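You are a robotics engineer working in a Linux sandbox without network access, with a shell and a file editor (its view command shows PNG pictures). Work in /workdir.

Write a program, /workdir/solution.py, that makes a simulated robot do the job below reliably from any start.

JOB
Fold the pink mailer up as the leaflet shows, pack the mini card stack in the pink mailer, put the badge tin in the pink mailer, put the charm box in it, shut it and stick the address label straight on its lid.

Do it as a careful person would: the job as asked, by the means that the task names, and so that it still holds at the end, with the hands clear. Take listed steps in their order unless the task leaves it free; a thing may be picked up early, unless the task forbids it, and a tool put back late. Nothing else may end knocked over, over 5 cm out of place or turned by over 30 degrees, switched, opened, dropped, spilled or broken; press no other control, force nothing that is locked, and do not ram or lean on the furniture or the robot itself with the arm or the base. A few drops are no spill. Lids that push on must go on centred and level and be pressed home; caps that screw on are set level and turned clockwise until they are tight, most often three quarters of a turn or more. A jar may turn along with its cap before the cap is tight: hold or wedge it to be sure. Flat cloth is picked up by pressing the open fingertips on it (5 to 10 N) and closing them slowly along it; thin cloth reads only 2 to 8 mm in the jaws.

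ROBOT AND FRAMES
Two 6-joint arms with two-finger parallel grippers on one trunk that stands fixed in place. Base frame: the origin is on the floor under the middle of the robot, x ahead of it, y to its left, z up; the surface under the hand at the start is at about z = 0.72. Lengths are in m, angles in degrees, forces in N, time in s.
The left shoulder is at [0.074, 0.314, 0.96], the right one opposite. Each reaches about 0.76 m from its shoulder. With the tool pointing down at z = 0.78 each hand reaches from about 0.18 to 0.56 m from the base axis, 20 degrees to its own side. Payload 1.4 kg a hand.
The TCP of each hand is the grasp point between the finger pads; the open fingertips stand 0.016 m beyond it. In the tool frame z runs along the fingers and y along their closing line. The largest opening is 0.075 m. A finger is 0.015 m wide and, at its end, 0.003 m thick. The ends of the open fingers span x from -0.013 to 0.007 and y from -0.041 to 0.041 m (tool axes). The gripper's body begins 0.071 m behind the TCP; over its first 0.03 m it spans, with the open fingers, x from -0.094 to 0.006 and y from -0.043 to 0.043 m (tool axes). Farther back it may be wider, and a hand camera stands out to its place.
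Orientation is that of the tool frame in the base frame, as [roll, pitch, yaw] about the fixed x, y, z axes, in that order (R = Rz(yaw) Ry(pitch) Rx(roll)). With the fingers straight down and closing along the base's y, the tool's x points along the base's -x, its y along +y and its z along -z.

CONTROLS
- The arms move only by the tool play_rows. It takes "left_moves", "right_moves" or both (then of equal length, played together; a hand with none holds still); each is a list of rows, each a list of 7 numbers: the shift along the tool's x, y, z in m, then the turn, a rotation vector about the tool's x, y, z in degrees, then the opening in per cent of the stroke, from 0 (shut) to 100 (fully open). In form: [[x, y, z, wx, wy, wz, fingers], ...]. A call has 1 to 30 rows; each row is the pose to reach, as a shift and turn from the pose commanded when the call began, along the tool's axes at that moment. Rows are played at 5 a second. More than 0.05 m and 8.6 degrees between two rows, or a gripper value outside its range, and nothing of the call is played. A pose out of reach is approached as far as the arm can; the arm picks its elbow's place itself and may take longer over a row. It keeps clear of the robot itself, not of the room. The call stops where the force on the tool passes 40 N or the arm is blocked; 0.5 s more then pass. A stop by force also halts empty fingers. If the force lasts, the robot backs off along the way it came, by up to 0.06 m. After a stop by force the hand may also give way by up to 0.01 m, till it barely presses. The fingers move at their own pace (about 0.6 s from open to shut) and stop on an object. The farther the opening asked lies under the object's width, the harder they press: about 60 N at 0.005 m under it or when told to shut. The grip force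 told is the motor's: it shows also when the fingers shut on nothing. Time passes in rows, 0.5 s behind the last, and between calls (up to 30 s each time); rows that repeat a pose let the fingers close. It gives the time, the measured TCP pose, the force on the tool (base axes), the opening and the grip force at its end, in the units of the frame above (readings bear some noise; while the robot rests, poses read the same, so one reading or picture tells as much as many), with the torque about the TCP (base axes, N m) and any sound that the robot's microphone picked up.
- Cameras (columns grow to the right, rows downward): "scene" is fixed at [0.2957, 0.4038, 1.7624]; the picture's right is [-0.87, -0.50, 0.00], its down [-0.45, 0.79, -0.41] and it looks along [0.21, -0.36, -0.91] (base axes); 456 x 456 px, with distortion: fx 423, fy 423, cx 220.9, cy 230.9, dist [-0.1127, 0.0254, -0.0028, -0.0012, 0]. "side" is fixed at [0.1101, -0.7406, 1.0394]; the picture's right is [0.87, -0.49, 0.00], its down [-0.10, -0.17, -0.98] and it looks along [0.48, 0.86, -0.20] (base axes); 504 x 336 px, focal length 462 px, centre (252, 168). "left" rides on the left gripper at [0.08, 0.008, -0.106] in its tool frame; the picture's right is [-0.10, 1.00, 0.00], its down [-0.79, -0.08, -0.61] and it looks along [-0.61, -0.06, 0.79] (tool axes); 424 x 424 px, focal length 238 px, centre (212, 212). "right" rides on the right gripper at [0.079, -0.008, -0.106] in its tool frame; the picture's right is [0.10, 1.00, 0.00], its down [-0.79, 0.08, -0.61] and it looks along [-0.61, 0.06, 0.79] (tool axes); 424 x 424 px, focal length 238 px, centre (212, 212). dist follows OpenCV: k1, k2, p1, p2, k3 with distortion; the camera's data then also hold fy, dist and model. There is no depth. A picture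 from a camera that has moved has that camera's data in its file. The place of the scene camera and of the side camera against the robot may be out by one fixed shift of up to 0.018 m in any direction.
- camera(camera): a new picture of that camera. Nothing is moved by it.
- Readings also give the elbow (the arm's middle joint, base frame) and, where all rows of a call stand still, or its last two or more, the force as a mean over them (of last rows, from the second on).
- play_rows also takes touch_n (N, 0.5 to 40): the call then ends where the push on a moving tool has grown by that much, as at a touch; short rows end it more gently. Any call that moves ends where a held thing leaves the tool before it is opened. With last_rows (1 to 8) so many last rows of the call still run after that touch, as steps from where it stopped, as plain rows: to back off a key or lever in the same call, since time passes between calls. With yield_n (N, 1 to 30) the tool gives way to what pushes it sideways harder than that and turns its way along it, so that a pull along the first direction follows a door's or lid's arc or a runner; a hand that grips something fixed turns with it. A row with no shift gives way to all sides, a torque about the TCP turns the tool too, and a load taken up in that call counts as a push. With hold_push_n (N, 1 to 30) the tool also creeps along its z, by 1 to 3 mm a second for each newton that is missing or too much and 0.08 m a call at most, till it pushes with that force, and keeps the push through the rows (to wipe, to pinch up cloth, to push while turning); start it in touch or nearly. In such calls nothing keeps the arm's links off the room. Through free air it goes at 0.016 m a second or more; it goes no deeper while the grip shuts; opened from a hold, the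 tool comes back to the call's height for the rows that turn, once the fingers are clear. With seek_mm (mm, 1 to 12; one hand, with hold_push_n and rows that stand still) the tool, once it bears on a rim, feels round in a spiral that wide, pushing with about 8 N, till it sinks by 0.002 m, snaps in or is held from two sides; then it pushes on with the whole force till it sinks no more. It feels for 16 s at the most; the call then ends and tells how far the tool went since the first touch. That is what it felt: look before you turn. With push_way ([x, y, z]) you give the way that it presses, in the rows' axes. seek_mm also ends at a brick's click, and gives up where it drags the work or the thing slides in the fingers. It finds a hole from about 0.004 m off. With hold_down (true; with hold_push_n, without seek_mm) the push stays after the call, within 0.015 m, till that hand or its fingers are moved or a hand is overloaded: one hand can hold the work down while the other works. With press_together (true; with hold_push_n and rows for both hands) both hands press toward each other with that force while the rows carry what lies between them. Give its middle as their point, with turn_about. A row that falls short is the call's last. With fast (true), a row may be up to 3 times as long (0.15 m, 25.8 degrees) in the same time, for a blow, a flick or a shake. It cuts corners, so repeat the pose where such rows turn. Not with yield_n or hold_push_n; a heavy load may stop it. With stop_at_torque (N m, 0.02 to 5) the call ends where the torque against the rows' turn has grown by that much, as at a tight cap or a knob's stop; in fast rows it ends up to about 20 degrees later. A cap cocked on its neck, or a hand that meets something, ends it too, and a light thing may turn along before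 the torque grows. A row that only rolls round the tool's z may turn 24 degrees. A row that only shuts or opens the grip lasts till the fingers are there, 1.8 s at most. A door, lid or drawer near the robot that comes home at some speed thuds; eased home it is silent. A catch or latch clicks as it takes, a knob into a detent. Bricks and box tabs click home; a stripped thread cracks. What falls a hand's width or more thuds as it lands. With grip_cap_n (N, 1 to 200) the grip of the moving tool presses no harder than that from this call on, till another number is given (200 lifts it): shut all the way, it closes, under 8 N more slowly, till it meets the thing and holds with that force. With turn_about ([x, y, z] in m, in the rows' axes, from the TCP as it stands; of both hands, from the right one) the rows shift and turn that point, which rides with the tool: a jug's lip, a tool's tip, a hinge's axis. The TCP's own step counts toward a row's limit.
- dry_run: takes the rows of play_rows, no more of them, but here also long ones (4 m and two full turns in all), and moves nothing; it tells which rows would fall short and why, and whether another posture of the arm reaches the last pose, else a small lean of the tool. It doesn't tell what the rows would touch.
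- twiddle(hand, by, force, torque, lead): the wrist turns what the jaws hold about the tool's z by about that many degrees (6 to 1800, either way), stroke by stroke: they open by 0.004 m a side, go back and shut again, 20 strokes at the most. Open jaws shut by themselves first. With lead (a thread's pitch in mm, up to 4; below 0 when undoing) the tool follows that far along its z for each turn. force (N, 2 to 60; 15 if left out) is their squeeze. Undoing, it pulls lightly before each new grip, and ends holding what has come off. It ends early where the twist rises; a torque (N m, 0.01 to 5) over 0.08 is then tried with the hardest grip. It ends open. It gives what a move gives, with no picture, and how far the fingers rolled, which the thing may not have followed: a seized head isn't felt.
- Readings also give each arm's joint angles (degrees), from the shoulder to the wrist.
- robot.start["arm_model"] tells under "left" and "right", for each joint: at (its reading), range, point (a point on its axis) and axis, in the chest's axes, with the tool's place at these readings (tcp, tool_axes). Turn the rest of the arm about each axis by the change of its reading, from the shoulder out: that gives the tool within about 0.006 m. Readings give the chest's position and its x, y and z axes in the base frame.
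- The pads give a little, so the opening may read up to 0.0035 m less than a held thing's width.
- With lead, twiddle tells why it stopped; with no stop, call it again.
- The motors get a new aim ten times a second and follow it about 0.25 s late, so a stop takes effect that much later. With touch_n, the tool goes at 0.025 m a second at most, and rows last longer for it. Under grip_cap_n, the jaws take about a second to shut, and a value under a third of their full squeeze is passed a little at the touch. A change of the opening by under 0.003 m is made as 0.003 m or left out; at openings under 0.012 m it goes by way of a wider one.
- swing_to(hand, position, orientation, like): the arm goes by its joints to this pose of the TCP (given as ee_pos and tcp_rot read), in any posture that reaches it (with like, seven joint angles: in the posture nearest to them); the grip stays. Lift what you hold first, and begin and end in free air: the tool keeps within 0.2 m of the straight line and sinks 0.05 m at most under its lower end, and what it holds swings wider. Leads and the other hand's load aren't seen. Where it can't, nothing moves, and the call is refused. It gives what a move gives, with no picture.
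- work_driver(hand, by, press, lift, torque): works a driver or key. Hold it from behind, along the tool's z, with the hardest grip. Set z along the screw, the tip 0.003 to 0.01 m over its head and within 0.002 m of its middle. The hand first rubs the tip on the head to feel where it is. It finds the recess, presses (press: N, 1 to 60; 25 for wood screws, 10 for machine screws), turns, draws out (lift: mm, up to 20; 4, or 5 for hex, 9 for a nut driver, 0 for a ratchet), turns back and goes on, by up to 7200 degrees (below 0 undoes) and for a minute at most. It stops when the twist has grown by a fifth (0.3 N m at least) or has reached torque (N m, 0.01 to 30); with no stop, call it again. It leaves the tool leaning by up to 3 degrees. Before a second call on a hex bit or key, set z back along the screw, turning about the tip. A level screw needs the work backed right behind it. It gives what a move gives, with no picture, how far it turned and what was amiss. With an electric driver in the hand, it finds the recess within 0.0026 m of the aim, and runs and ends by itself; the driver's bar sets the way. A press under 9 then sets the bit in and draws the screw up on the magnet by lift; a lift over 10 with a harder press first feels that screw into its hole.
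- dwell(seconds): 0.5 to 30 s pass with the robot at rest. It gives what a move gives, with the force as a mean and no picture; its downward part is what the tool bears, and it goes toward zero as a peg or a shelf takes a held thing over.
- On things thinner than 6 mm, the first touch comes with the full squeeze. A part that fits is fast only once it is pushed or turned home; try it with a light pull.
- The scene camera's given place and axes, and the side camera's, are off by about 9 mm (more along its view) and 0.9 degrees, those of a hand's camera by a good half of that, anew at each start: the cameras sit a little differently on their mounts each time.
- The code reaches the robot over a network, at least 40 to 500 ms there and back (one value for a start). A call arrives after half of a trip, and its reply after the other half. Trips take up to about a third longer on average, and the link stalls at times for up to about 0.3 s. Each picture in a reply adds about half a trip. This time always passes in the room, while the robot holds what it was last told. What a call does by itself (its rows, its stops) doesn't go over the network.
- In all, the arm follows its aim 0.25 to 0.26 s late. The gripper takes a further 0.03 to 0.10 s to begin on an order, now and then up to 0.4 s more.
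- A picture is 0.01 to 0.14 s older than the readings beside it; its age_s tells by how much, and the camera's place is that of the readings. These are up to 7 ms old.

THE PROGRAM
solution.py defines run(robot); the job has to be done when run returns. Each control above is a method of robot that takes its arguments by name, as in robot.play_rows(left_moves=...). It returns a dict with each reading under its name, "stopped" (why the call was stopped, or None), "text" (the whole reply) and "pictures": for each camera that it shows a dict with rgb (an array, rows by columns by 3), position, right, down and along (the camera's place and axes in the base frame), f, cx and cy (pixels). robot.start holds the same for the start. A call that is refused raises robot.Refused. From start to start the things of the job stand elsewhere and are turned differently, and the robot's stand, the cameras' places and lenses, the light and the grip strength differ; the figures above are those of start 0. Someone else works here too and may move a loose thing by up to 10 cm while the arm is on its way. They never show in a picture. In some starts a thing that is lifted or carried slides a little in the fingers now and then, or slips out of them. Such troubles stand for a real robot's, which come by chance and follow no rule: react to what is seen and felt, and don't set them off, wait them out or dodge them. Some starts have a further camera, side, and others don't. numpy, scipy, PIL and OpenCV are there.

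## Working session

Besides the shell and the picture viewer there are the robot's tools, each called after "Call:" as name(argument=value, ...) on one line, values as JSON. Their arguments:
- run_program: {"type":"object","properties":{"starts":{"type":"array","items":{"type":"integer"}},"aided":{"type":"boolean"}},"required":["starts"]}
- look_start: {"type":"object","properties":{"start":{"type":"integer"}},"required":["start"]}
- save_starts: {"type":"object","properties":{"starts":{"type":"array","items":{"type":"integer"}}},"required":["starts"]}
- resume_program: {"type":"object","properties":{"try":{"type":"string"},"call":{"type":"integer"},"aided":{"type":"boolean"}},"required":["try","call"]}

Start 0 reads:
time_s: 0.0
left_ee_pos: [0.2862, 0.5658, 0.9368]
left_tcp_rot: [179.1, -0.2, -179.8]
left_contact_force: [0.3, 0.1, 0.4]
left_wrist_torque: [0.0, -0.02, -0.06]
left_grip_width: 0.0749
left_finger_force: 0.1
left_joint angles: [-44.2, 23.7, 0.0, 85.7, 70.1, 90.7, -44.0]
left_elbow: [0.1501, 0.3881, 1.202]
right_ee_pos: [0.2626, -0.0669, 1.003]
right_tcp_rot: [180.0, -0.5, -179.7]
right_contact_force: [-0.2, -0.7, -0.1]
right_wrist_torque: [0.02, 0.02, -0.03]
right_grip_width: 0.0749
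right_finger_force: 0.0
right_joint angles: [43.3, 15.5, 0.0, 81.8, 83.1, 89.6, 42.9]
right_elbow: [0.1261, -0.2378, 1.214]
chest position: [0.0, -0.0001, 0.96]
chest axes: [[1.0, -0.0004, 0.0], [0.0004, 1.0, 0.0], [0.0, 0.0, 1.0]]
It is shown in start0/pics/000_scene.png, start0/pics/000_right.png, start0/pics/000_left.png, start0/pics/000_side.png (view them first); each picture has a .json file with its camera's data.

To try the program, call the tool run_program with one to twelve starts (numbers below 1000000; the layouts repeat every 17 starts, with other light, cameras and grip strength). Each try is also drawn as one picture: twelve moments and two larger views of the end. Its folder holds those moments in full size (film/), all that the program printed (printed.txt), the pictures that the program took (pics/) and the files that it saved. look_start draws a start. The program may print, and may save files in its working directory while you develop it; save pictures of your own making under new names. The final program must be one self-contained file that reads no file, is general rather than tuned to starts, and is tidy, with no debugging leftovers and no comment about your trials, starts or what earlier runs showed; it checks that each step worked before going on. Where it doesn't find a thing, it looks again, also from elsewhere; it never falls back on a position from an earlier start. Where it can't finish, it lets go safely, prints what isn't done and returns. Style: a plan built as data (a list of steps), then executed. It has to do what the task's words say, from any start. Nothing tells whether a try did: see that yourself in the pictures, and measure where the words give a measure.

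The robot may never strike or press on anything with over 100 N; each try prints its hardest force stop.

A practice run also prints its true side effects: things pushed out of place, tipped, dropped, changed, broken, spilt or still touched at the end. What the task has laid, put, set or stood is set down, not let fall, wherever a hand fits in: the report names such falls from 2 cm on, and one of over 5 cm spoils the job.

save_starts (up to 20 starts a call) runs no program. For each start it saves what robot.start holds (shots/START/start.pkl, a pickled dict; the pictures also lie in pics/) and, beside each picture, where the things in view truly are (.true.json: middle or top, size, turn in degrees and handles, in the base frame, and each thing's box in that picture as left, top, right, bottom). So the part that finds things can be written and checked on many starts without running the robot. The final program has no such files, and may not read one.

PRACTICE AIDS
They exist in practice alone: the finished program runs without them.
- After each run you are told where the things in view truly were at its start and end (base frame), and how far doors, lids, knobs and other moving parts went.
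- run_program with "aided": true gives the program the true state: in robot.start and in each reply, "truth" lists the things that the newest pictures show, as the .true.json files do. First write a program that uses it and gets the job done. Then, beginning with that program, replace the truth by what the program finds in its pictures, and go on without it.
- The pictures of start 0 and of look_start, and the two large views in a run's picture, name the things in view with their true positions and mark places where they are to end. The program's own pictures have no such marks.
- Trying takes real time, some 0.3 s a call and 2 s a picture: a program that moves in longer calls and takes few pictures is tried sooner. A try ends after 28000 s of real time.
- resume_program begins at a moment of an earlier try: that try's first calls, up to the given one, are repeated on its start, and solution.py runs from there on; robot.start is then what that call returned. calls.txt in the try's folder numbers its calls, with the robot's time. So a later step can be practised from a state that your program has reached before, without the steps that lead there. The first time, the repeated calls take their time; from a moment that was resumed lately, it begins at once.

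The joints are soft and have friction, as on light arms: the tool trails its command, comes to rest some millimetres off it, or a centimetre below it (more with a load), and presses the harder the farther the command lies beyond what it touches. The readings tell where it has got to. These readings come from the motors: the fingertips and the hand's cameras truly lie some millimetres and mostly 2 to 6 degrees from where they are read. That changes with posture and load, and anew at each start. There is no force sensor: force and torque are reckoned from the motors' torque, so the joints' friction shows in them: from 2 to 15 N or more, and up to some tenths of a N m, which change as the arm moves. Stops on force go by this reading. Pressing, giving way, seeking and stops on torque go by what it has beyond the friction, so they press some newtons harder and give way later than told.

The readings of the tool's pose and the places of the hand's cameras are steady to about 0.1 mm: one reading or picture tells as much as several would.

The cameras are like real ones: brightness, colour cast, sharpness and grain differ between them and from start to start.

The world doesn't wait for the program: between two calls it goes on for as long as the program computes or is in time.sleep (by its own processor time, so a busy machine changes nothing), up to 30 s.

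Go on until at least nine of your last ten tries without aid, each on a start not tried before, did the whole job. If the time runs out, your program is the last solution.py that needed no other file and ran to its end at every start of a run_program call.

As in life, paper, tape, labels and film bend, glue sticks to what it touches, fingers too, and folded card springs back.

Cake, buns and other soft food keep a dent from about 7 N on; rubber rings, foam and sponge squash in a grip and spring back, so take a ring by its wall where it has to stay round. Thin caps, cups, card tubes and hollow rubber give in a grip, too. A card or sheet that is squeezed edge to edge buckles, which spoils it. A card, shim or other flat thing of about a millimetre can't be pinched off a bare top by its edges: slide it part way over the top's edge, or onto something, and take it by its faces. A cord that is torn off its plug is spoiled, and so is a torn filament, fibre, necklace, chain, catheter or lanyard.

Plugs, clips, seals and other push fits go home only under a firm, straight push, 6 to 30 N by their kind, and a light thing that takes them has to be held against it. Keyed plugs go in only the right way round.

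```bash
cd /workdir; ls -laR . | head -50; cat start0/pics/*.json; nproc; free -g; python3 -V
```

```text
.:
total 16
drwxr-xr-x  4 agent agent 4096 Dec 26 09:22 .
drwxr-xr-x 22 root  root  4096 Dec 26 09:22 ..
drwxr-xr-x  2 agent agent 4096 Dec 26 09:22 pics
drwxr-xr-x  3 agent agent 4096 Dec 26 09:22 start0

./pics:
total 8
drwxr-xr-x 2 agent agent 4096 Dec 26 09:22 .
drwxr-xr-x 4 agent agent 4096 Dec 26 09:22 ..

./start0:
total 12
drwxr-xr-x 3 agent agent 4096 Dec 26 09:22 .
drwxr-xr-x 4 agent agent 4096 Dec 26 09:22 ..
drwxr-xr-x 2 agent agent 4096 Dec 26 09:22 pics

./start0/pics:
total 1168
drwxr-xr-x 2 agent agent   4096 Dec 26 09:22 .
drwxr-xr-x 3 agent agent   4096 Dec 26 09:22 ..
-rw-r--r-- 1 agent agent    198 Jan  1  1970 000_left.json
-rw-r--r-- 1 agent agent 271001 Jan  1  1970 000_left.png
-rw-r--r-- 1 agent agent    198 Jan  1  1970 000_right.json
-rw-r--r-- 1 agent agent 270571 Jan  1  1970 000_right.png
-rw-r--r-- 1 agent agent    276 Jan  1  1970 000_scene.json
-rw-r--r-- 1 agent agent 331946 Jan  1  1970 000_scene.png
-rw-r--r-- 1 agent agent    198 Jan  1  1970 000_side.json
-rw-r--r-- 1 agent agent 286431 Jan  1  1970 000_side.png
{"position": [0.2067, 0.5717, 1.0445], "right": [0.0931, 0.9956, 0.0158], "down": [0.7885, -0.0834, 0.6093], "along": [0.6079, -0.0442, -0.7928], "f": 238.4, "cx": 212.0, "cy": 212.0, "age_s": 0.04}{"position": [0.1847, -0.0742, 1.1099], "right": [-0.1031, 0.9947, 0.0022], "down": [0.7918, 0.0808, 0.6054], "along": [0.602, 0.0642, -0.7959], "f": 238.4, "cx": 212.0, "cy": 212.0, "age_s": 0.044}{"position": [0.2957, 0.4038, 1.7624], "right": [-0.8665, -0.4992, 0.0], "down": [-0.4543, 0.7885, -0.4146], "along": [0.207, -0.3593, -0.91], "f": 423.0, "cx": 220.9, "cy": 230.9, "fy": 423.0, "dist": [-0.1127, 0.0254, -0.0028, -0.0012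, 0], "model": "radial", "age_s": 0.036}{"position": [0.1101, -0.7406, 1.0394], "right": [0.8724, -0.4887, 0.0], "down": [-0.096, -0.1714, -0.9805], "along": [0.4792, 0.8555, -0.1964], "f": 461.6, "cx": 252.0, "cy": 168.0, "age_s": 0.027}2
               total        used        free      shared  buff/cache   available
Mem:               3           0           3           0           0           3
Swap:              0           0           0
Python 3.13.15
```

View /workdir/start0/pics/000_scene.png

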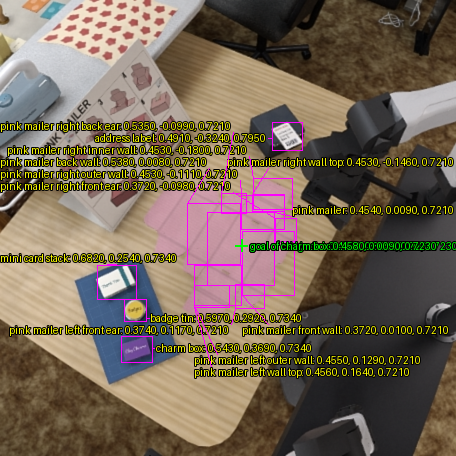

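View /workdir/start0/pics/000_right.png

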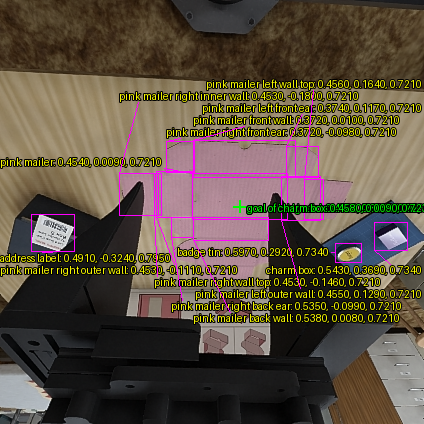

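View /workdir/start0/pics/000_left.png

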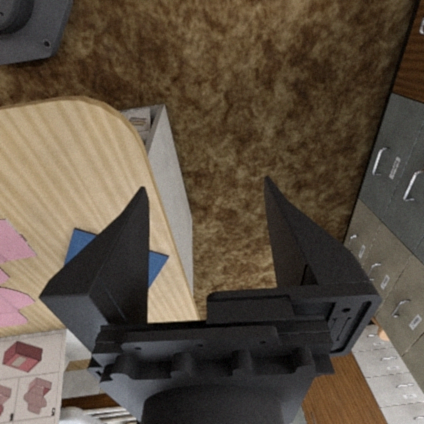

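View /workdir/start0/pics/000_side.png

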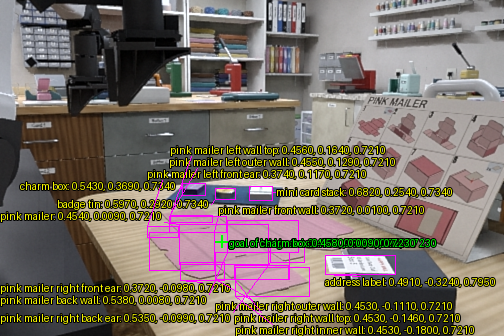

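Call:
save_starts(starts=[0,1,2,3,4,5,6,7,8,9,10,11,12,13,14,15,16])

```text
shots/0: start.pkl, pics/000_scene.true.json, pics/000_right.true.json, pics/000_left.true.json, pics/000_side.true.json
shots/1: start.pkl, pics/000_scene.true.json, pics/000_right.true.json, pics/000_left.true.json, pics/000_side.true.json
shots/2: start.pkl, pics/000_scene.true.json, pics/000_right.true.json, pics/000_left.true.json, pics/000_side.true.json
shots/3: start.pkl, pics/000_scene.true.json, pics/000_right.true.json, pics/000_left.true.json, pics/000_side.true.json
shots/4: start.pkl, pics/000_scene.true.json, pics/000_right.true.json, pics/000_left.true.json, pics/000_side.true.json
shots/5: start.pkl, pics/000_scene.true.json, pics/000_right.true.json, pics/000_left.true.json, pics/000_side.true.json
shots/6: start.pkl, pics/000_scene.true.json, pics/000_right.true.json, pics/000_left.true.json, pics/000_side.true.json
shots/7: start.pkl, pics/000_scene.true.json, pics/000_right.true.json, pics/000_left.true.json, pics/000_side.true.json
shots/8: start.pkl, pics/000_scene.true.json, pics/000_right.true.json, pics/000_left.true.json, pics/000_side.true.json
shots/9: start.pkl, pics/000_scene.true.json, pics/000_right.true.json, pics/000_left.true.json, pics/000_side.true.json
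shots/10: start.pkl, pics/000_scene.true.json, pics/000_right.true.json, pics/000_left.true.json, pics/000_side.true.json
shots/11: start.pkl, pics/000_scene.true.json, pics/000_right.true.json, pics/000_left.true.json, pics/000_side.true.json
shots/12: start.pkl, pics/000_scene.true.json, pics/000_right.true.json, pics/000_left.true.json, pics/000_side.true.json
shots/13: start.pkl, pics/000_scene.true.json, pics/000_right.true.json, pics/000_left.true.json, pics/000_side.true.json
shots/14: start.pkl, pics/000_scene.true.json, pics/000_right.true.json, pics/000_left.true.json, pics/000_side.true.json
shots/15: start.pkl, pics/000_scene.true.json, pics/000_right.true.json, pics/000_left.true.json, pics/000_side.true.json
shots/16: start.pkl, pics/000_scene.true.json, pics/000_right.true.json, pics/000_left.true.json, pics/000_side.true.json
```

```bash
cd /workdir; ls -la shots/0 shots/0/pics; cat shots/0/pics/000_scene.true.json; echo; python3 -c "
import pickle
d=pickle.load(open('shots/0/start.pkl','rb'))
for k,v in d.items():
    if k=='pictures':
        for c,p in v.items(): print(c,{a:(b if a!='rgb' else b.shape) for a,b in p.items()})
    else: print(k,repr(v))
"; pip list 2>/dev/null
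```

```text
shots/0:
total 2176
drwxr-xr-x  3 agent agent    4096 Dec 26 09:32 .
drwxr-xr-x 19 agent agent    4096 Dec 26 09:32 ..
drwxr-xr-x  2 agent agent    4096 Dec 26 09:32 pics
-rw-r--r--  1 agent agent 2215660 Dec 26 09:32 start.pkl

shots/0/pics:
total 1136
drwxr-xr-x 2 agent agent   4096 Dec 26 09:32 .
drwxr-xr-x 3 agent agent   4096 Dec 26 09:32 ..
-rw-r--r-- 1 agent agent    198 Jan  1  1970 000_left.json
-rw-r--r-- 1 agent agent 289271 Jan  1  1970 000_left.png
-rw-r--r-- 1 agent agent   2888 Jan  1  1970 000_left.true.json
-rw-r--r-- 1 agent agent    198 Jan  1  1970 000_right.json
-rw-r--r-- 1 agent agent 251222 Jan  1  1970 000_right.png
-rw-r--r-- 1 agent agent   3292 Jan  1  1970 000_right.true.json
-rw-r--r-- 1 agent agent    276 Jan  1  1970 000_scene.json
-rw-r--r-- 1 agent agent 311796 Jan  1  1970 000_scene.png
-rw-r--r-- 1 agent agent   3322 Jan  1  1970 000_scene.true.json
-rw-r--r-- 1 agent agent    198 Jan  1  1970 000_side.json
-rw-r--r-- 1 agent agent 260782 Jan  1  1970 000_side.png
-rw-r--r-- 1 agent agent   3323 Jan  1  1970 000_side.true.json
{"time_s": 0.0, "things": [{"name": "pink mailer", "centre": [0.454, 0.009, 0.721], "size": [0.176, 0.103, 0.003], "yaw": -91.0, "tilt": 0, "foot_top_z": [0.72, 0.723], "box": [207, 212, 274, 285]}, {"name": "mini card stack", "centre": [0.682, 0.254, 0.734], "size": [0.085, 0.054, 0.016], "yaw": -122.0, "tilt": 0, "foot_top_z": [0.726, 0.742], "box": [97, 265, 136, 299]}, {"name": "pink mailer inside", "top": [0.458, 0.009, 0.723], "size": [0.132, 0.076], "yaw": -91.0}, {"name": "badge tin", "centre": [0.597, 0.292, 0.734], "size": [0.052, 0.052, 0.016], "yaw": -136.0, "tilt": 0, "foot_top_z": [0.726, 0.742], "box": [124, 299, 146, 321]}, {"name": "charm box", "centre": [0.543, 0.369, 0.734], "size":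 [0.062, 0.042, 0.016], "yaw": -131.0, "tilt": 0, "foot_top_z": [0.726, 0.742], "box": [121, 336, 152, 362]}, {"name": "address label", "centre": [0.491, -0.324, 0.795], "size": [0.054, 0.078, 0.0], "yaw": -122.0, "tilt": 0, "foot_top_z": [0.795, 0.796], "box": [272, 122, 302, 150]}, {"name": "pink mailer right front ear", "centre": [0.372, -0.098, 0.721], "handles": [[0.375, -0.115, 0.721]], "moves": "turns", "axis": [-1.0, 0.01, 0.0], "pivot": [0.37, -0.075, 0.721], "now": -0.0, "shut_open": [90.0, 0.0], "box": [275, 218, 296, 241]}, {"name": "pink mailer front wall", "centre": [0.372, 0.01, 0.721], "moves": "turns", "axis": [0.01, 1.0, 0.0], "pivot": [0.403, 0.009, 0.721], "now": 0.0, "shut_open": [90.0, 0.0], "box": [242, 231, 294, 295]}, {"name": "pink mailer right outer wall", "centre": [0.453, -0.111, 0.721], "moves": "turns", "axis": [-1.0, 0.01, 0.0], "pivot": [0.453, -0.079, 0.721], "now": -0.0, "shut_open": [90.0, 0.0], "box": [241, 195, 284, 229]}, {"name": "pink mailer left front ear", "centre": [0.374, 0.117, 0.721], "handles": [[0.378, 0.134, 0.721]], "moves": "turns", "axis": [1.0, -0.01, 0.0], "pivot": [0.371, 0.095, 0.721], "now": -0.0, "shut_open": [90.0, 0.0], "box": [235, 284, 264, 308]}, {"name": "pink mailer right wall top", "centre": [0.453, -0.146, 0.721], "moves": "turns", "axis": [-1.0, 0.01, 0.0], "pivot": [0.453, -0.142, 0.721], "now": -0.0, "shut_open": [90.0, 0.0], "box": [252, 194, 284, 211]}, {"name": "pink mailer right inner wall", "centre": [0.453, -0.18, 0.721], "handles": [[0.452, -0.203, 0.721]], "moves": "turns", "axis": [-1.0, 0.01, 0.0], "pivot": [0.453, -0.149, 0.721], "now": -0.0, "shut_open": [90.0, 0.0], "box": [253, 178, 292, 209]}, {"name": "pink mailer left outer wall", "centre": [0.455, 0.129, 0.721], "moves": "turns", "axis":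 [1.0, -0.01, 0.0], "pivot": [0.455, 0.097, 0.721], "now": -0.0, "shut_open": [90.0, 0.0], "box": [194, 265, 241, 305]}, {"name": "pink mailer right back ear", "centre": [0.535, -0.099, 0.721], "handles": [[0.531, -0.116, 0.721]], "moves": "turns", "axis": [-1.0, 0.01, 0.0], "pivot": [0.537, -0.077, 0.721], "now": 0.0, "shut_open": [90.0, 0.0], "box": [221, 193, 246, 213]}, {"name": "pink mailer back wall", "centre": [0.538, 0.008, 0.721], "moves": "turns", "axis": [-0.01, -1.0, 0.0], "pivot": [0.506, 0.009, 0.721], "now": -0.0, "shut_open": [90.0, 0.0], "box": [187, 203, 240, 264]}, {"name": "pink mailer left wall top", "centre": [0.456, 0.164, 0.721], "moves": "turns", "axis": [1.0, -0.01, 0.0], "pivot": [0.456, 0.16, 0.721], "now": -0.0, "shut_open": [90.0, 0.0], "box": [194, 285, 229, 307]}]}
stopped None
text 'time_s: 0.0\nleft_ee_pos: [0.2862, 0.5658, 0.9368]\nleft_tcp_rot: [179.1, -0.2, -179.8]\nleft_contact_force: [0.3, 0.1, 0.4]\nleft_wrist_torque: [0.0, -0.02, -0.06]\nleft_grip_width: 0.0749\nleft_finger_force: 0.1\nleft_joint angles: [-44.2, 23.7, 0.0, 85.7, 70.1, 90.7, -44.0]\nleft_elbow: [0.1501, 0.3881, 1.202]\nright_ee_pos: [0.2626, -0.0669, 1.003]\nright_tcp_rot: [180.0, -0.5, -179.7]\nright_contact_force: [-0.2, -0.7, -0.1]\nright_wrist_torque: [0.02, 0.02, -0.03]\nright_grip_width: 0.0749\nright_finger_force: 0.0\nright_joint angles: [43.3, 15.5, 0.0, 81.8, 83.1, 89.6, 42.9]\nright_elbow: [0.1261, -0.2378, 1.214]\nchest position: [0.0, -0.0001, 0.96]\nchest axes: [[1.0, -0.0004, 0.0], [0.0004, 1.0, 0.0], [0.0, 0.0, 1.0]]'
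time_s 0.0
left_ee_pos [0.2862, 0.5658, 0.9368]
left_tcp_rot [179.1, -0.2, -179.8]
left_contact_force [0.3, 0.1, 0.4]
left_wrist_torque [0.0, -0.02, -0.06]
left_grip_width 0.0749
left_finger_force 0.1
left_joint angles [-44.2, 23.7, 0.0, 85.7, 70.1, 90.7, -44.0]
left_elbow [0.1501, 0.3881, 1.202]
right_ee_pos [0.2626, -0.0669, 1.003]
right_tcp_rot [180.0, -0.5, -179.7]
right_contact_force [-0.2, -0.7, -0.1]
right_wrist_torque [0.02, 0.02, -0.03]
right_grip_width 0.0749
right_finger_force 0.0
right_joint angles [43.3, 15.5, 0.0, 81.8, 83.1, 89.6, 42.9]
right_elbow [0.1261, -0.2378, 1.214]
chest position [0.0, -0.0001, 0.96]
chest axes [[1.0, -0.0004, 0.0], [0.0004, 1.0, 0.0], [0.0, 0.0, 1.0]]
scene {'position': array([0.2957, 0.4038, 1.7624]), 'right': array([-0.8665, -0.4992,  0.    ]), 'down': array([-0.4543,  0.7885, -0.4146]), 'along': array([ 0.207 , -0.3593, -0.91  ]), 'f': 423.0, 'cx': 220.9, 'cy': 230.9, 'fy': 423.0, 'dist': array([-0.1127,  0.0254, -0.0028, -0.0012,  0.    ]), 'model': 'radial', 'age_s': 0.036, 'rgb': (456, 456, 3)}
right {'position': array([ 0.1847, -0.0742,  1.1099]), 'right': array([-0.1031,  0.9947,  0.0022]), 'down': array([0.7918, 0.0808, 0.6054]), 'along': array([ 0.602 ,  0.0642, -0.7959]), 'f': 238.4, 'cx': 212.0, 'cy': 212.0, 'age_s': 0.044, 'rgb': (424, 424, 3)}
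left {'position': array([0.2067, 0.5717, 1.0445]), 'right': array([0.0931, 0.9956, 0.0158]), 'down': array([ 0.7885, -0.0834,  0.6093]), 'along': array([ 0.6079, -0.0442, -0.7928]), 'f': 238.4, 'cx': 212.0, 'cy': 212.0, 'age_s': 0.04, 'rgb': (424, 424, 3)}
side {'position': array([ 0.1101, -0.7406,  1.0394]), 'right': array([ 0.8724, -0.4887,  0.    ]), 'down': array([-0.096 , -0.1714, -0.9805]), 'along': array([ 0.4792,  0.8555, -0.1964]), 'f': 461.6, 'cx': 252.0, 'cy': 168.0, 'age_s': 0.027, 'rgb': (336, 504, 3)}
arm_model {'left': {'at': [-44.24, 23.69, 0.0, 85.71, 70.13, 90.75, -44.02], 'range': [[-148.0, 173.0], [-88.0, 118.0], [0.0, 0.0], [2.0, 175.0], [-88.0, 88.0], [2.0, 178.0], [-118.0, 118.0]], 'point': [[0.06, 0.3, -0.0409], [0.0743, 0.3139, 0.0], [0.0743, 0.3139, 0.0], [0.1503, 0.3879, 0.2418], [0.3302, 0.5631, 0.217], [0.3589, 0.5911, 0.1433], [0.3305, 0.5641, 0.1077]], 'axis': [[0.0, 0.0, -1.0], [-0.6977, 0.7164, 0.0], [0.0, 0.0, 0.0], [-0.6977, 0.7164, 0.0], [-0.6977, 0.7164, 0.0], [0.7164, 0.6977, 0.0082], [0.0032, -0.0151, 0.9999]], 'slides': [False, False, False, False, False, False, False], 'tcp': [0.286, 0.5659, -0.0232], 'tool_axes': [[-1.0, -0.004, 0.0031], [-0.004, 0.9999, 0.0151], [-0.0032, 0.0151, -0.9999]]}, 'right': {'at': [43.26, 15.46, 0.0, 81.81, 83.1, 89.59, 42.92], 'range': [[-148.0, 173.0], [-88.0, 118.0], [0.0, 0.0], [2.0, 175.0], [-88.0, 88.0], [2.0, 178.0], [-118.0, 118.0]], 'point': [[0.06, -0.3, -0.0409], [0.0745, -0.2863, 0.0], [0.0745, -0.2863, 0.0], [0.1258, -0.2381, 0.2545], [0.3083, -0.0663, 0.283], [0.3368, -0.0396, 0.2087], [0.3077, -0.0666, 0.1737]], 'axis': [[0.0, 0.0, 1.0], [-0.6853, 0.7283, 0.0], [0.0, 0.0, 0.0], [-0.6853, 0.7283, 0.0], [-0.6853, 0.7283, 0.0], [-0.7283, -0.6852, 0.0065], [-0.0096, 0.0008, -1.0]], 'slides':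 [False, False, False, False, False, False, False], 'tcp': [0.2624, -0.0668, 0.0431], 'tool_axes': [[-0.9999, -0.0058, 0.0096], [-0.0058, 1.0, 0.0008], [-0.0096, 0.0008, -1.0]]}}
```

```bash
cd /workdir; mkdir -p v; cat > mont.py <<'E'
import sys, cv2, numpy as np
def mont(files, out, cols=4, scale=1.0, labels=None):
    ims=[cv2.imread(f) if isinstance(f,str) else f for f in files]
    ims=[cv2.resize(i,None,fx=scale,fy=scale,interpolation=cv2.INTER_CUBIC) for i in ims]
    h=max(i.shape[0] for i in ims); w=max(i.shape[1] for i in ims)
    rows=(len(ims)+cols-1)//cols
    M=np.zeros((rows*h,cols*w,3),np.uint8)
    for k,i in enumerate(ims):
        r,c=divmod(k,cols); M[r*h:r*h+i.shape[0],c*w:c*w+i.shape[1]]=i
        t=labels[k] if labels else (files[k][-28:] if isinstance(files[k],str) else str(k))
        cv2.putText(M,t,(c*w+3,r*h+14),0,0.45,(0,255,255),1)
    cv2.imwrite(out,M)
if __name__=='__main__':
    mont(sys.argv[4:],sys.argv[1],int(sys.argv[2]),float(sys.argv[3]))
E
python3 mont.py v/a.png 2 2 shots/0/pics/000_scene.png shots/0/pics/000_right.png
python3 mont.py v/b.png 1 3 shots/0/pics/000_side.png
python3 mont.py v/c.png 4 1 shots/{1,2,3,4,5,6,7,8,9,10,11,12}/pics/000_scene.png; cat shots/0/pics/000_right.true.json; echo;  cat shots/0/pics/000_left.true.json; echo; cat shots/0/pics/000_side.true.json
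```

```text
{"time_s": 0.0, "things": [{"name": "pink mailer", "centre": [0.454, 0.009, 0.721], "size": [0.176, 0.103, 0.003], "yaw": -91.0, "tilt": 0, "foot_top_z": [0.72, 0.723], "box": [192, 173, 287, 219]}, {"name": "mini card stack", "centre": [0.682, 0.254, 0.734], "size": [0.085, 0.054, 0.016], "yaw": -122.0, "tilt": 0, "foot_top_z": [0.726, 0.742]}, {"name": "pink mailer inside", "top": [0.458, 0.009, 0.723], "size": [0.132, 0.076], "yaw": -91.0}, {"name": "badge tin", "centre": [0.597, 0.292, 0.734], "size": [0.052, 0.052, 0.016], "yaw": -136.0, "tilt": 0, "foot_top_z": [0.726, 0.742], "box": [335, 243, 361, 262]}, {"name": "charm box", "centre": [0.543, 0.369, 0.734], "size": [0.062, 0.042, 0.016], "yaw": -131.0, "tilt": 0, "foot_top_z": [0.726, 0.742], "box": [374, 222, 407, 250]}, {"name": "address label", "centre": [0.491, -0.324, 0.795], "size": [0.054, 0.078, 0.0], "yaw": -122.0, "tilt": 0, "foot_top_z": [0.795, 0.796], "box": [31, 214, 74, 251]}, {"name": "pink mailer right front ear", "centre": [0.372, -0.098, 0.721], "handles": [[0.375, -0.115, 0.721]], "moves": "turns", "axis": [-1.0, 0.01, 0.0], "pivot": [0.37, -0.075, 0.721], "now": -0.0, "shut_open": [90.0, 0.0], "box": [166, 141, 194, 172]}, {"name": "pink mailer front wall", "centre": [0.372, 0.01, 0.721], "moves": "turns", "axis": [0.01, 1.0, 0.0], "pivot": [0.403, 0.009, 0.721], "now": 0.0, "shut_open": [90.0, 0.0], "box": [193, 140, 295, 177]}, {"name": "pink mailer right outer wall", "centre": [0.453, -0.111, 0.721], "moves": "turns", "axis": [-1.0, 0.01, 0.0], "pivot": [0.453, -0.079, 0.721], "now": -0.0, "shut_open": [90.0, 0.0], "box": [156, 171, 192, 217]}, {"name": "pink mailer left front ear", "centre": [0.374, 0.117, 0.721], "handles": [[0.378, 0.134, 0.721]], "moves": "turns", "axis":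 [1.0, -0.01, 0.0], "pivot": [0.371, 0.095, 0.721], "now": -0.0, "shut_open": [90.0, 0.0], "box": [286, 146, 318, 177]}, {"name": "pink mailer right wall top", "centre": [0.453, -0.146, 0.721], "moves": "turns", "axis": [-1.0, 0.01, 0.0], "pivot": [0.453, -0.142, 0.721], "now": -0.0, "shut_open": [90.0, 0.0], "box": [154, 173, 161, 215]}, {"name": "pink mailer right inner wall", "centre": [0.453, -0.18, 0.721], "handles": [[0.452, -0.203, 0.721]], "moves": "turns", "axis": [-1.0, 0.01, 0.0], "pivot": [0.453, -0.149, 0.721], "now": -0.0, "shut_open": [90.0, 0.0], "box": [119, 173, 158, 215]}, {"name": "pink mailer left outer wall", "centre": [0.455, 0.129, 0.721], "moves": "turns", "axis": [1.0, -0.01, 0.0], "pivot": [0.455, 0.097, 0.721], "now": -0.0, "shut_open": [90.0, 0.0], "box": [281, 176, 320, 220]}, {"name": "pink mailer right back ear", "centre": [0.535, -0.099, 0.721], "handles": [[0.531, -0.116, 0.721]], "moves": "turns", "axis": [-1.0, 0.01, 0.0], "pivot": [0.537, -0.077, 0.721], "now": 0.0, "shut_open": [90.0, 0.0], "box": [171, 217, 193, 237]}, {"name": "pink mailer back wall", "centre": [0.538, 0.008, 0.721], "moves": "turns", "axis": [-0.01, -1.0, 0.0], "pivot": [0.506, 0.009, 0.721], "now": -0.0, "shut_open": [90.0, 0.0], "box": [193, 217, 268, 240]}, {"name": "pink mailer left wall top", "centre": [0.456, 0.164, 0.721], "moves": "turns", "axis": [1.0, -0.01, 0.0], "pivot": [0.456, 0.16, 0.721], "now": -0.0, "shut_open": [90.0, 0.0], "box": [304, 179, 323, 219]}]}
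{"time_s": 0.0, "things": [{"name": "pink mailer", "centre": [0.454, 0.009, 0.721], "size": [0.176, 0.103, 0.003], "yaw": -91.0, "tilt": 0, "foot_top_z": [0.72, 0.723]}, {"name": "mini card stack", "centre": [0.682, 0.254, 0.734], "size": [0.085, 0.054, 0.016], "yaw": -122.0, "tilt": 0, "foot_top_z": [0.726, 0.742]}, {"name": "pink mailer inside", "top": [0.458, 0.009, 0.723], "size": [0.132, 0.076], "yaw": -91.0}, {"name": "badge tin", "centre": [0.597, 0.292, 0.734], "size": [0.052, 0.052, 0.016], "yaw": -136.0, "tilt": 0, "foot_top_z": [0.726, 0.742]}, {"name": "charm box", "centre": [0.543, 0.369, 0.734], "size": [0.062, 0.042, 0.016], "yaw": -131.0, "tilt": 0, "foot_top_z": [0.726, 0.742]}, {"name": "address label", "centre": [0.491, -0.324, 0.795], "size": [0.054, 0.078, 0.0], "yaw": -122.0, "tilt": 0, "foot_top_z": [0.795, 0.796]}, {"name": "pink mailer right front ear", "centre": [0.372, -0.098, 0.721], "handles": [[0.375, -0.115, 0.721]], "moves": "turns", "axis": [-1.0, 0.01, 0.0], "pivot": [0.37, -0.075, 0.721], "now": -0.0, "shut_open": [90.0, 0.0]}, {"name": "pink mailer front wall", "centre": [0.372, 0.01, 0.721], "moves": "turns", "axis": [0.01, 1.0, 0.0], "pivot": [0.403, 0.009, 0.721], "now": 0.0, "shut_open": [90.0, 0.0]}, {"name": "pink mailer right outer wall", "centre": [0.453, -0.111, 0.721], "moves": "turns", "axis": [-1.0, 0.01, 0.0], "pivot": [0.453, -0.079, 0.721], "now": -0.0, "shut_open": [90.0, 0.0]}, {"name": "pink mailer left front ear", "centre": [0.374, 0.117, 0.721], "handles": [[0.378, 0.134, 0.721]], "moves": "turns", "axis": [1.0, -0.01, 0.0], "pivot": [0.371, 0.095, 0.721], "now": -0.0, "shut_open": [90.0, 0.0]}, {"name": "pink mailer right wall top", "centre": [0.453, -0.146, 0.721], "moves": "turns", "axis": [-1.0, 0.01, 0.0], "pivot":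 [0.453, -0.142, 0.721], "now": -0.0, "shut_open": [90.0, 0.0]}, {"name": "pink mailer right inner wall", "centre": [0.453, -0.18, 0.721], "handles": [[0.452, -0.203, 0.721]], "moves": "turns", "axis": [-1.0, 0.01, 0.0], "pivot": [0.453, -0.149, 0.721], "now": -0.0, "shut_open": [90.0, 0.0]}, {"name": "pink mailer left outer wall", "centre": [0.455, 0.129, 0.721], "moves": "turns", "axis": [1.0, -0.01, 0.0], "pivot": [0.455, 0.097, 0.721], "now": -0.0, "shut_open": [90.0, 0.0]}, {"name": "pink mailer right back ear", "centre": [0.535, -0.099, 0.721], "handles": [[0.531, -0.116, 0.721]], "moves": "turns", "axis": [-1.0, 0.01, 0.0], "pivot": [0.537, -0.077, 0.721], "now": 0.0, "shut_open": [90.0, 0.0]}, {"name": "pink mailer back wall", "centre": [0.538, 0.008, 0.721], "moves": "turns", "axis": [-0.01, -1.0, 0.0], "pivot": [0.506, 0.009, 0.721], "now": -0.0, "shut_open": [90.0, 0.0]}, {"name": "pink mailer left wall top", "centre": [0.456, 0.164, 0.721], "moves": "turns", "axis": [1.0, -0.01, 0.0], "pivot": [0.456, 0.16, 0.721], "now": -0.0, "shut_open": [90.0, 0.0]}]}
{"time_s": 0.0, "things": [{"name": "pink mailer", "centre": [0.454, 0.009, 0.721], "size": [0.176, 0.103, 0.003], "yaw": -91.0, "tilt": 0, "foot_top_z": [0.72, 0.723], "box": [179, 224, 268, 264]}, {"name": "mini card stack", "centre": [0.682, 0.254, 0.734], "size": [0.085, 0.054, 0.016], "yaw": -122.0, "tilt": 0, "foot_top_z": [0.726, 0.742], "box": [249, 186, 272, 200]}, {"name": "pink mailer inside", "top": [0.458, 0.009, 0.723], "size": [0.132, 0.076], "yaw": -91.0}, {"name": "badge tin", "centre": [0.597, 0.292, 0.734], "size": [0.052, 0.052, 0.016], "yaw": -136.0, "tilt": 0, "foot_top_z": [0.726, 0.742], "box": [215, 188, 235, 199]}, {"name": "charm box", "centre": [0.543, 0.369, 0.734], "size": [0.062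, 0.042, 0.016], "yaw": -131.0, "tilt": 0, "foot_top_z": [0.726, 0.742], "box": [182, 183, 205, 195]}, {"name": "address label", "centre": [0.491, -0.324, 0.795], "size": [0.054, 0.078, 0.0], "yaw": -122.0, "tilt": 0, "foot_top_z": [0.795, 0.796], "box": [325, 255, 395, 274]}, {"name": "pink mailer right front ear", "centre": [0.372, -0.098, 0.721], "handles": [[0.375, -0.115, 0.721]], "moves": "turns", "axis": [-1.0, 0.01, 0.0], "pivot": [0.37, -0.075, 0.721], "now": -0.0, "shut_open": [90.0, 0.0], "box": [180, 262, 224, 280]}, {"name": "pink mailer front wall", "centre": [0.372, 0.01, 0.721], "moves": "turns", "axis": [0.01, 1.0, 0.0], "pivot": [0.403, 0.009, 0.721], "now": 0.0, "shut_open": [90.0, 0.0], "box": [149, 232, 214, 270]}, {"name": "pink mailer right outer wall", "centre": [0.453, -0.111, 0.721], "moves": "turns", "axis": [-1.0, 0.01, 0.0], "pivot": [0.453, -0.079, 0.721], "now": -0.0, "shut_open": [90.0, 0.0], "box": [215, 252, 289, 279]}, {"name": "pink mailer left front ear", "centre": [0.374, 0.117, 0.721], "handles": [[0.378, 0.134, 0.721]], "moves": "turns", "axis": [1.0, -0.01, 0.0], "pivot": [0.371, 0.095, 0.721], "now": -0.0, "shut_open": [90.0, 0.0], "box": [147, 226, 178, 237]}, {"name": "pink mailer right wall top", "centre": [0.453, -0.146, 0.721], "moves": "turns", "axis": [-1.0, 0.01, 0.0], "pivot": [0.453, -0.142, 0.721], "now": -0.0, "shut_open": [90.0, 0.0], "box": [234, 265, 288, 279]}, {"name": "pink mailer right inner wall", "centre": [0.453, -0.18, 0.721], "handles": [[0.452, -0.203, 0.721]], "moves": "turns", "axis": [-1.0, 0.01, 0.0], "pivot": [0.453, -0.149, 0.721], "now": -0.0, "shut_open": [90.0, 0.0], "box": [235, 267, 309, 296]}, {"name": "pink mailer left outer wall", "centre": [0.455, 0.129, 0.721], "moves": "turns", "axis": [1.0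, -0.01, 0.0], "pivot": [0.455, 0.097, 0.721], "now": -0.0, "shut_open": [90.0, 0.0], "box": [169, 216, 226, 232]}, {"name": "pink mailer right back ear", "centre": [0.535, -0.099, 0.721], "handles": [[0.531, -0.116, 0.721]], "moves": "turns", "axis": [-1.0, 0.01, 0.0], "pivot": [0.537, -0.077, 0.721], "now": 0.0, "shut_open": [90.0, 0.0], "box": [270, 246, 304, 262]}, {"name": "pink mailer back wall", "centre": [0.538, 0.008, 0.721], "moves": "turns", "axis": [-0.01, -1.0, 0.0], "pivot": [0.506, 0.009, 0.721], "now": -0.0, "shut_open": [90.0, 0.0], "box": [227, 220, 298, 252]}, {"name": "pink mailer left wall top", "centre": [0.456, 0.164, 0.721], "moves": "turns", "axis": [1.0, -0.01, 0.0], "pivot": [0.456, 0.16, 0.721], "now": -0.0, "shut_open": [90.0, 0.0], "box": [170, 215, 212, 222]}]}
```

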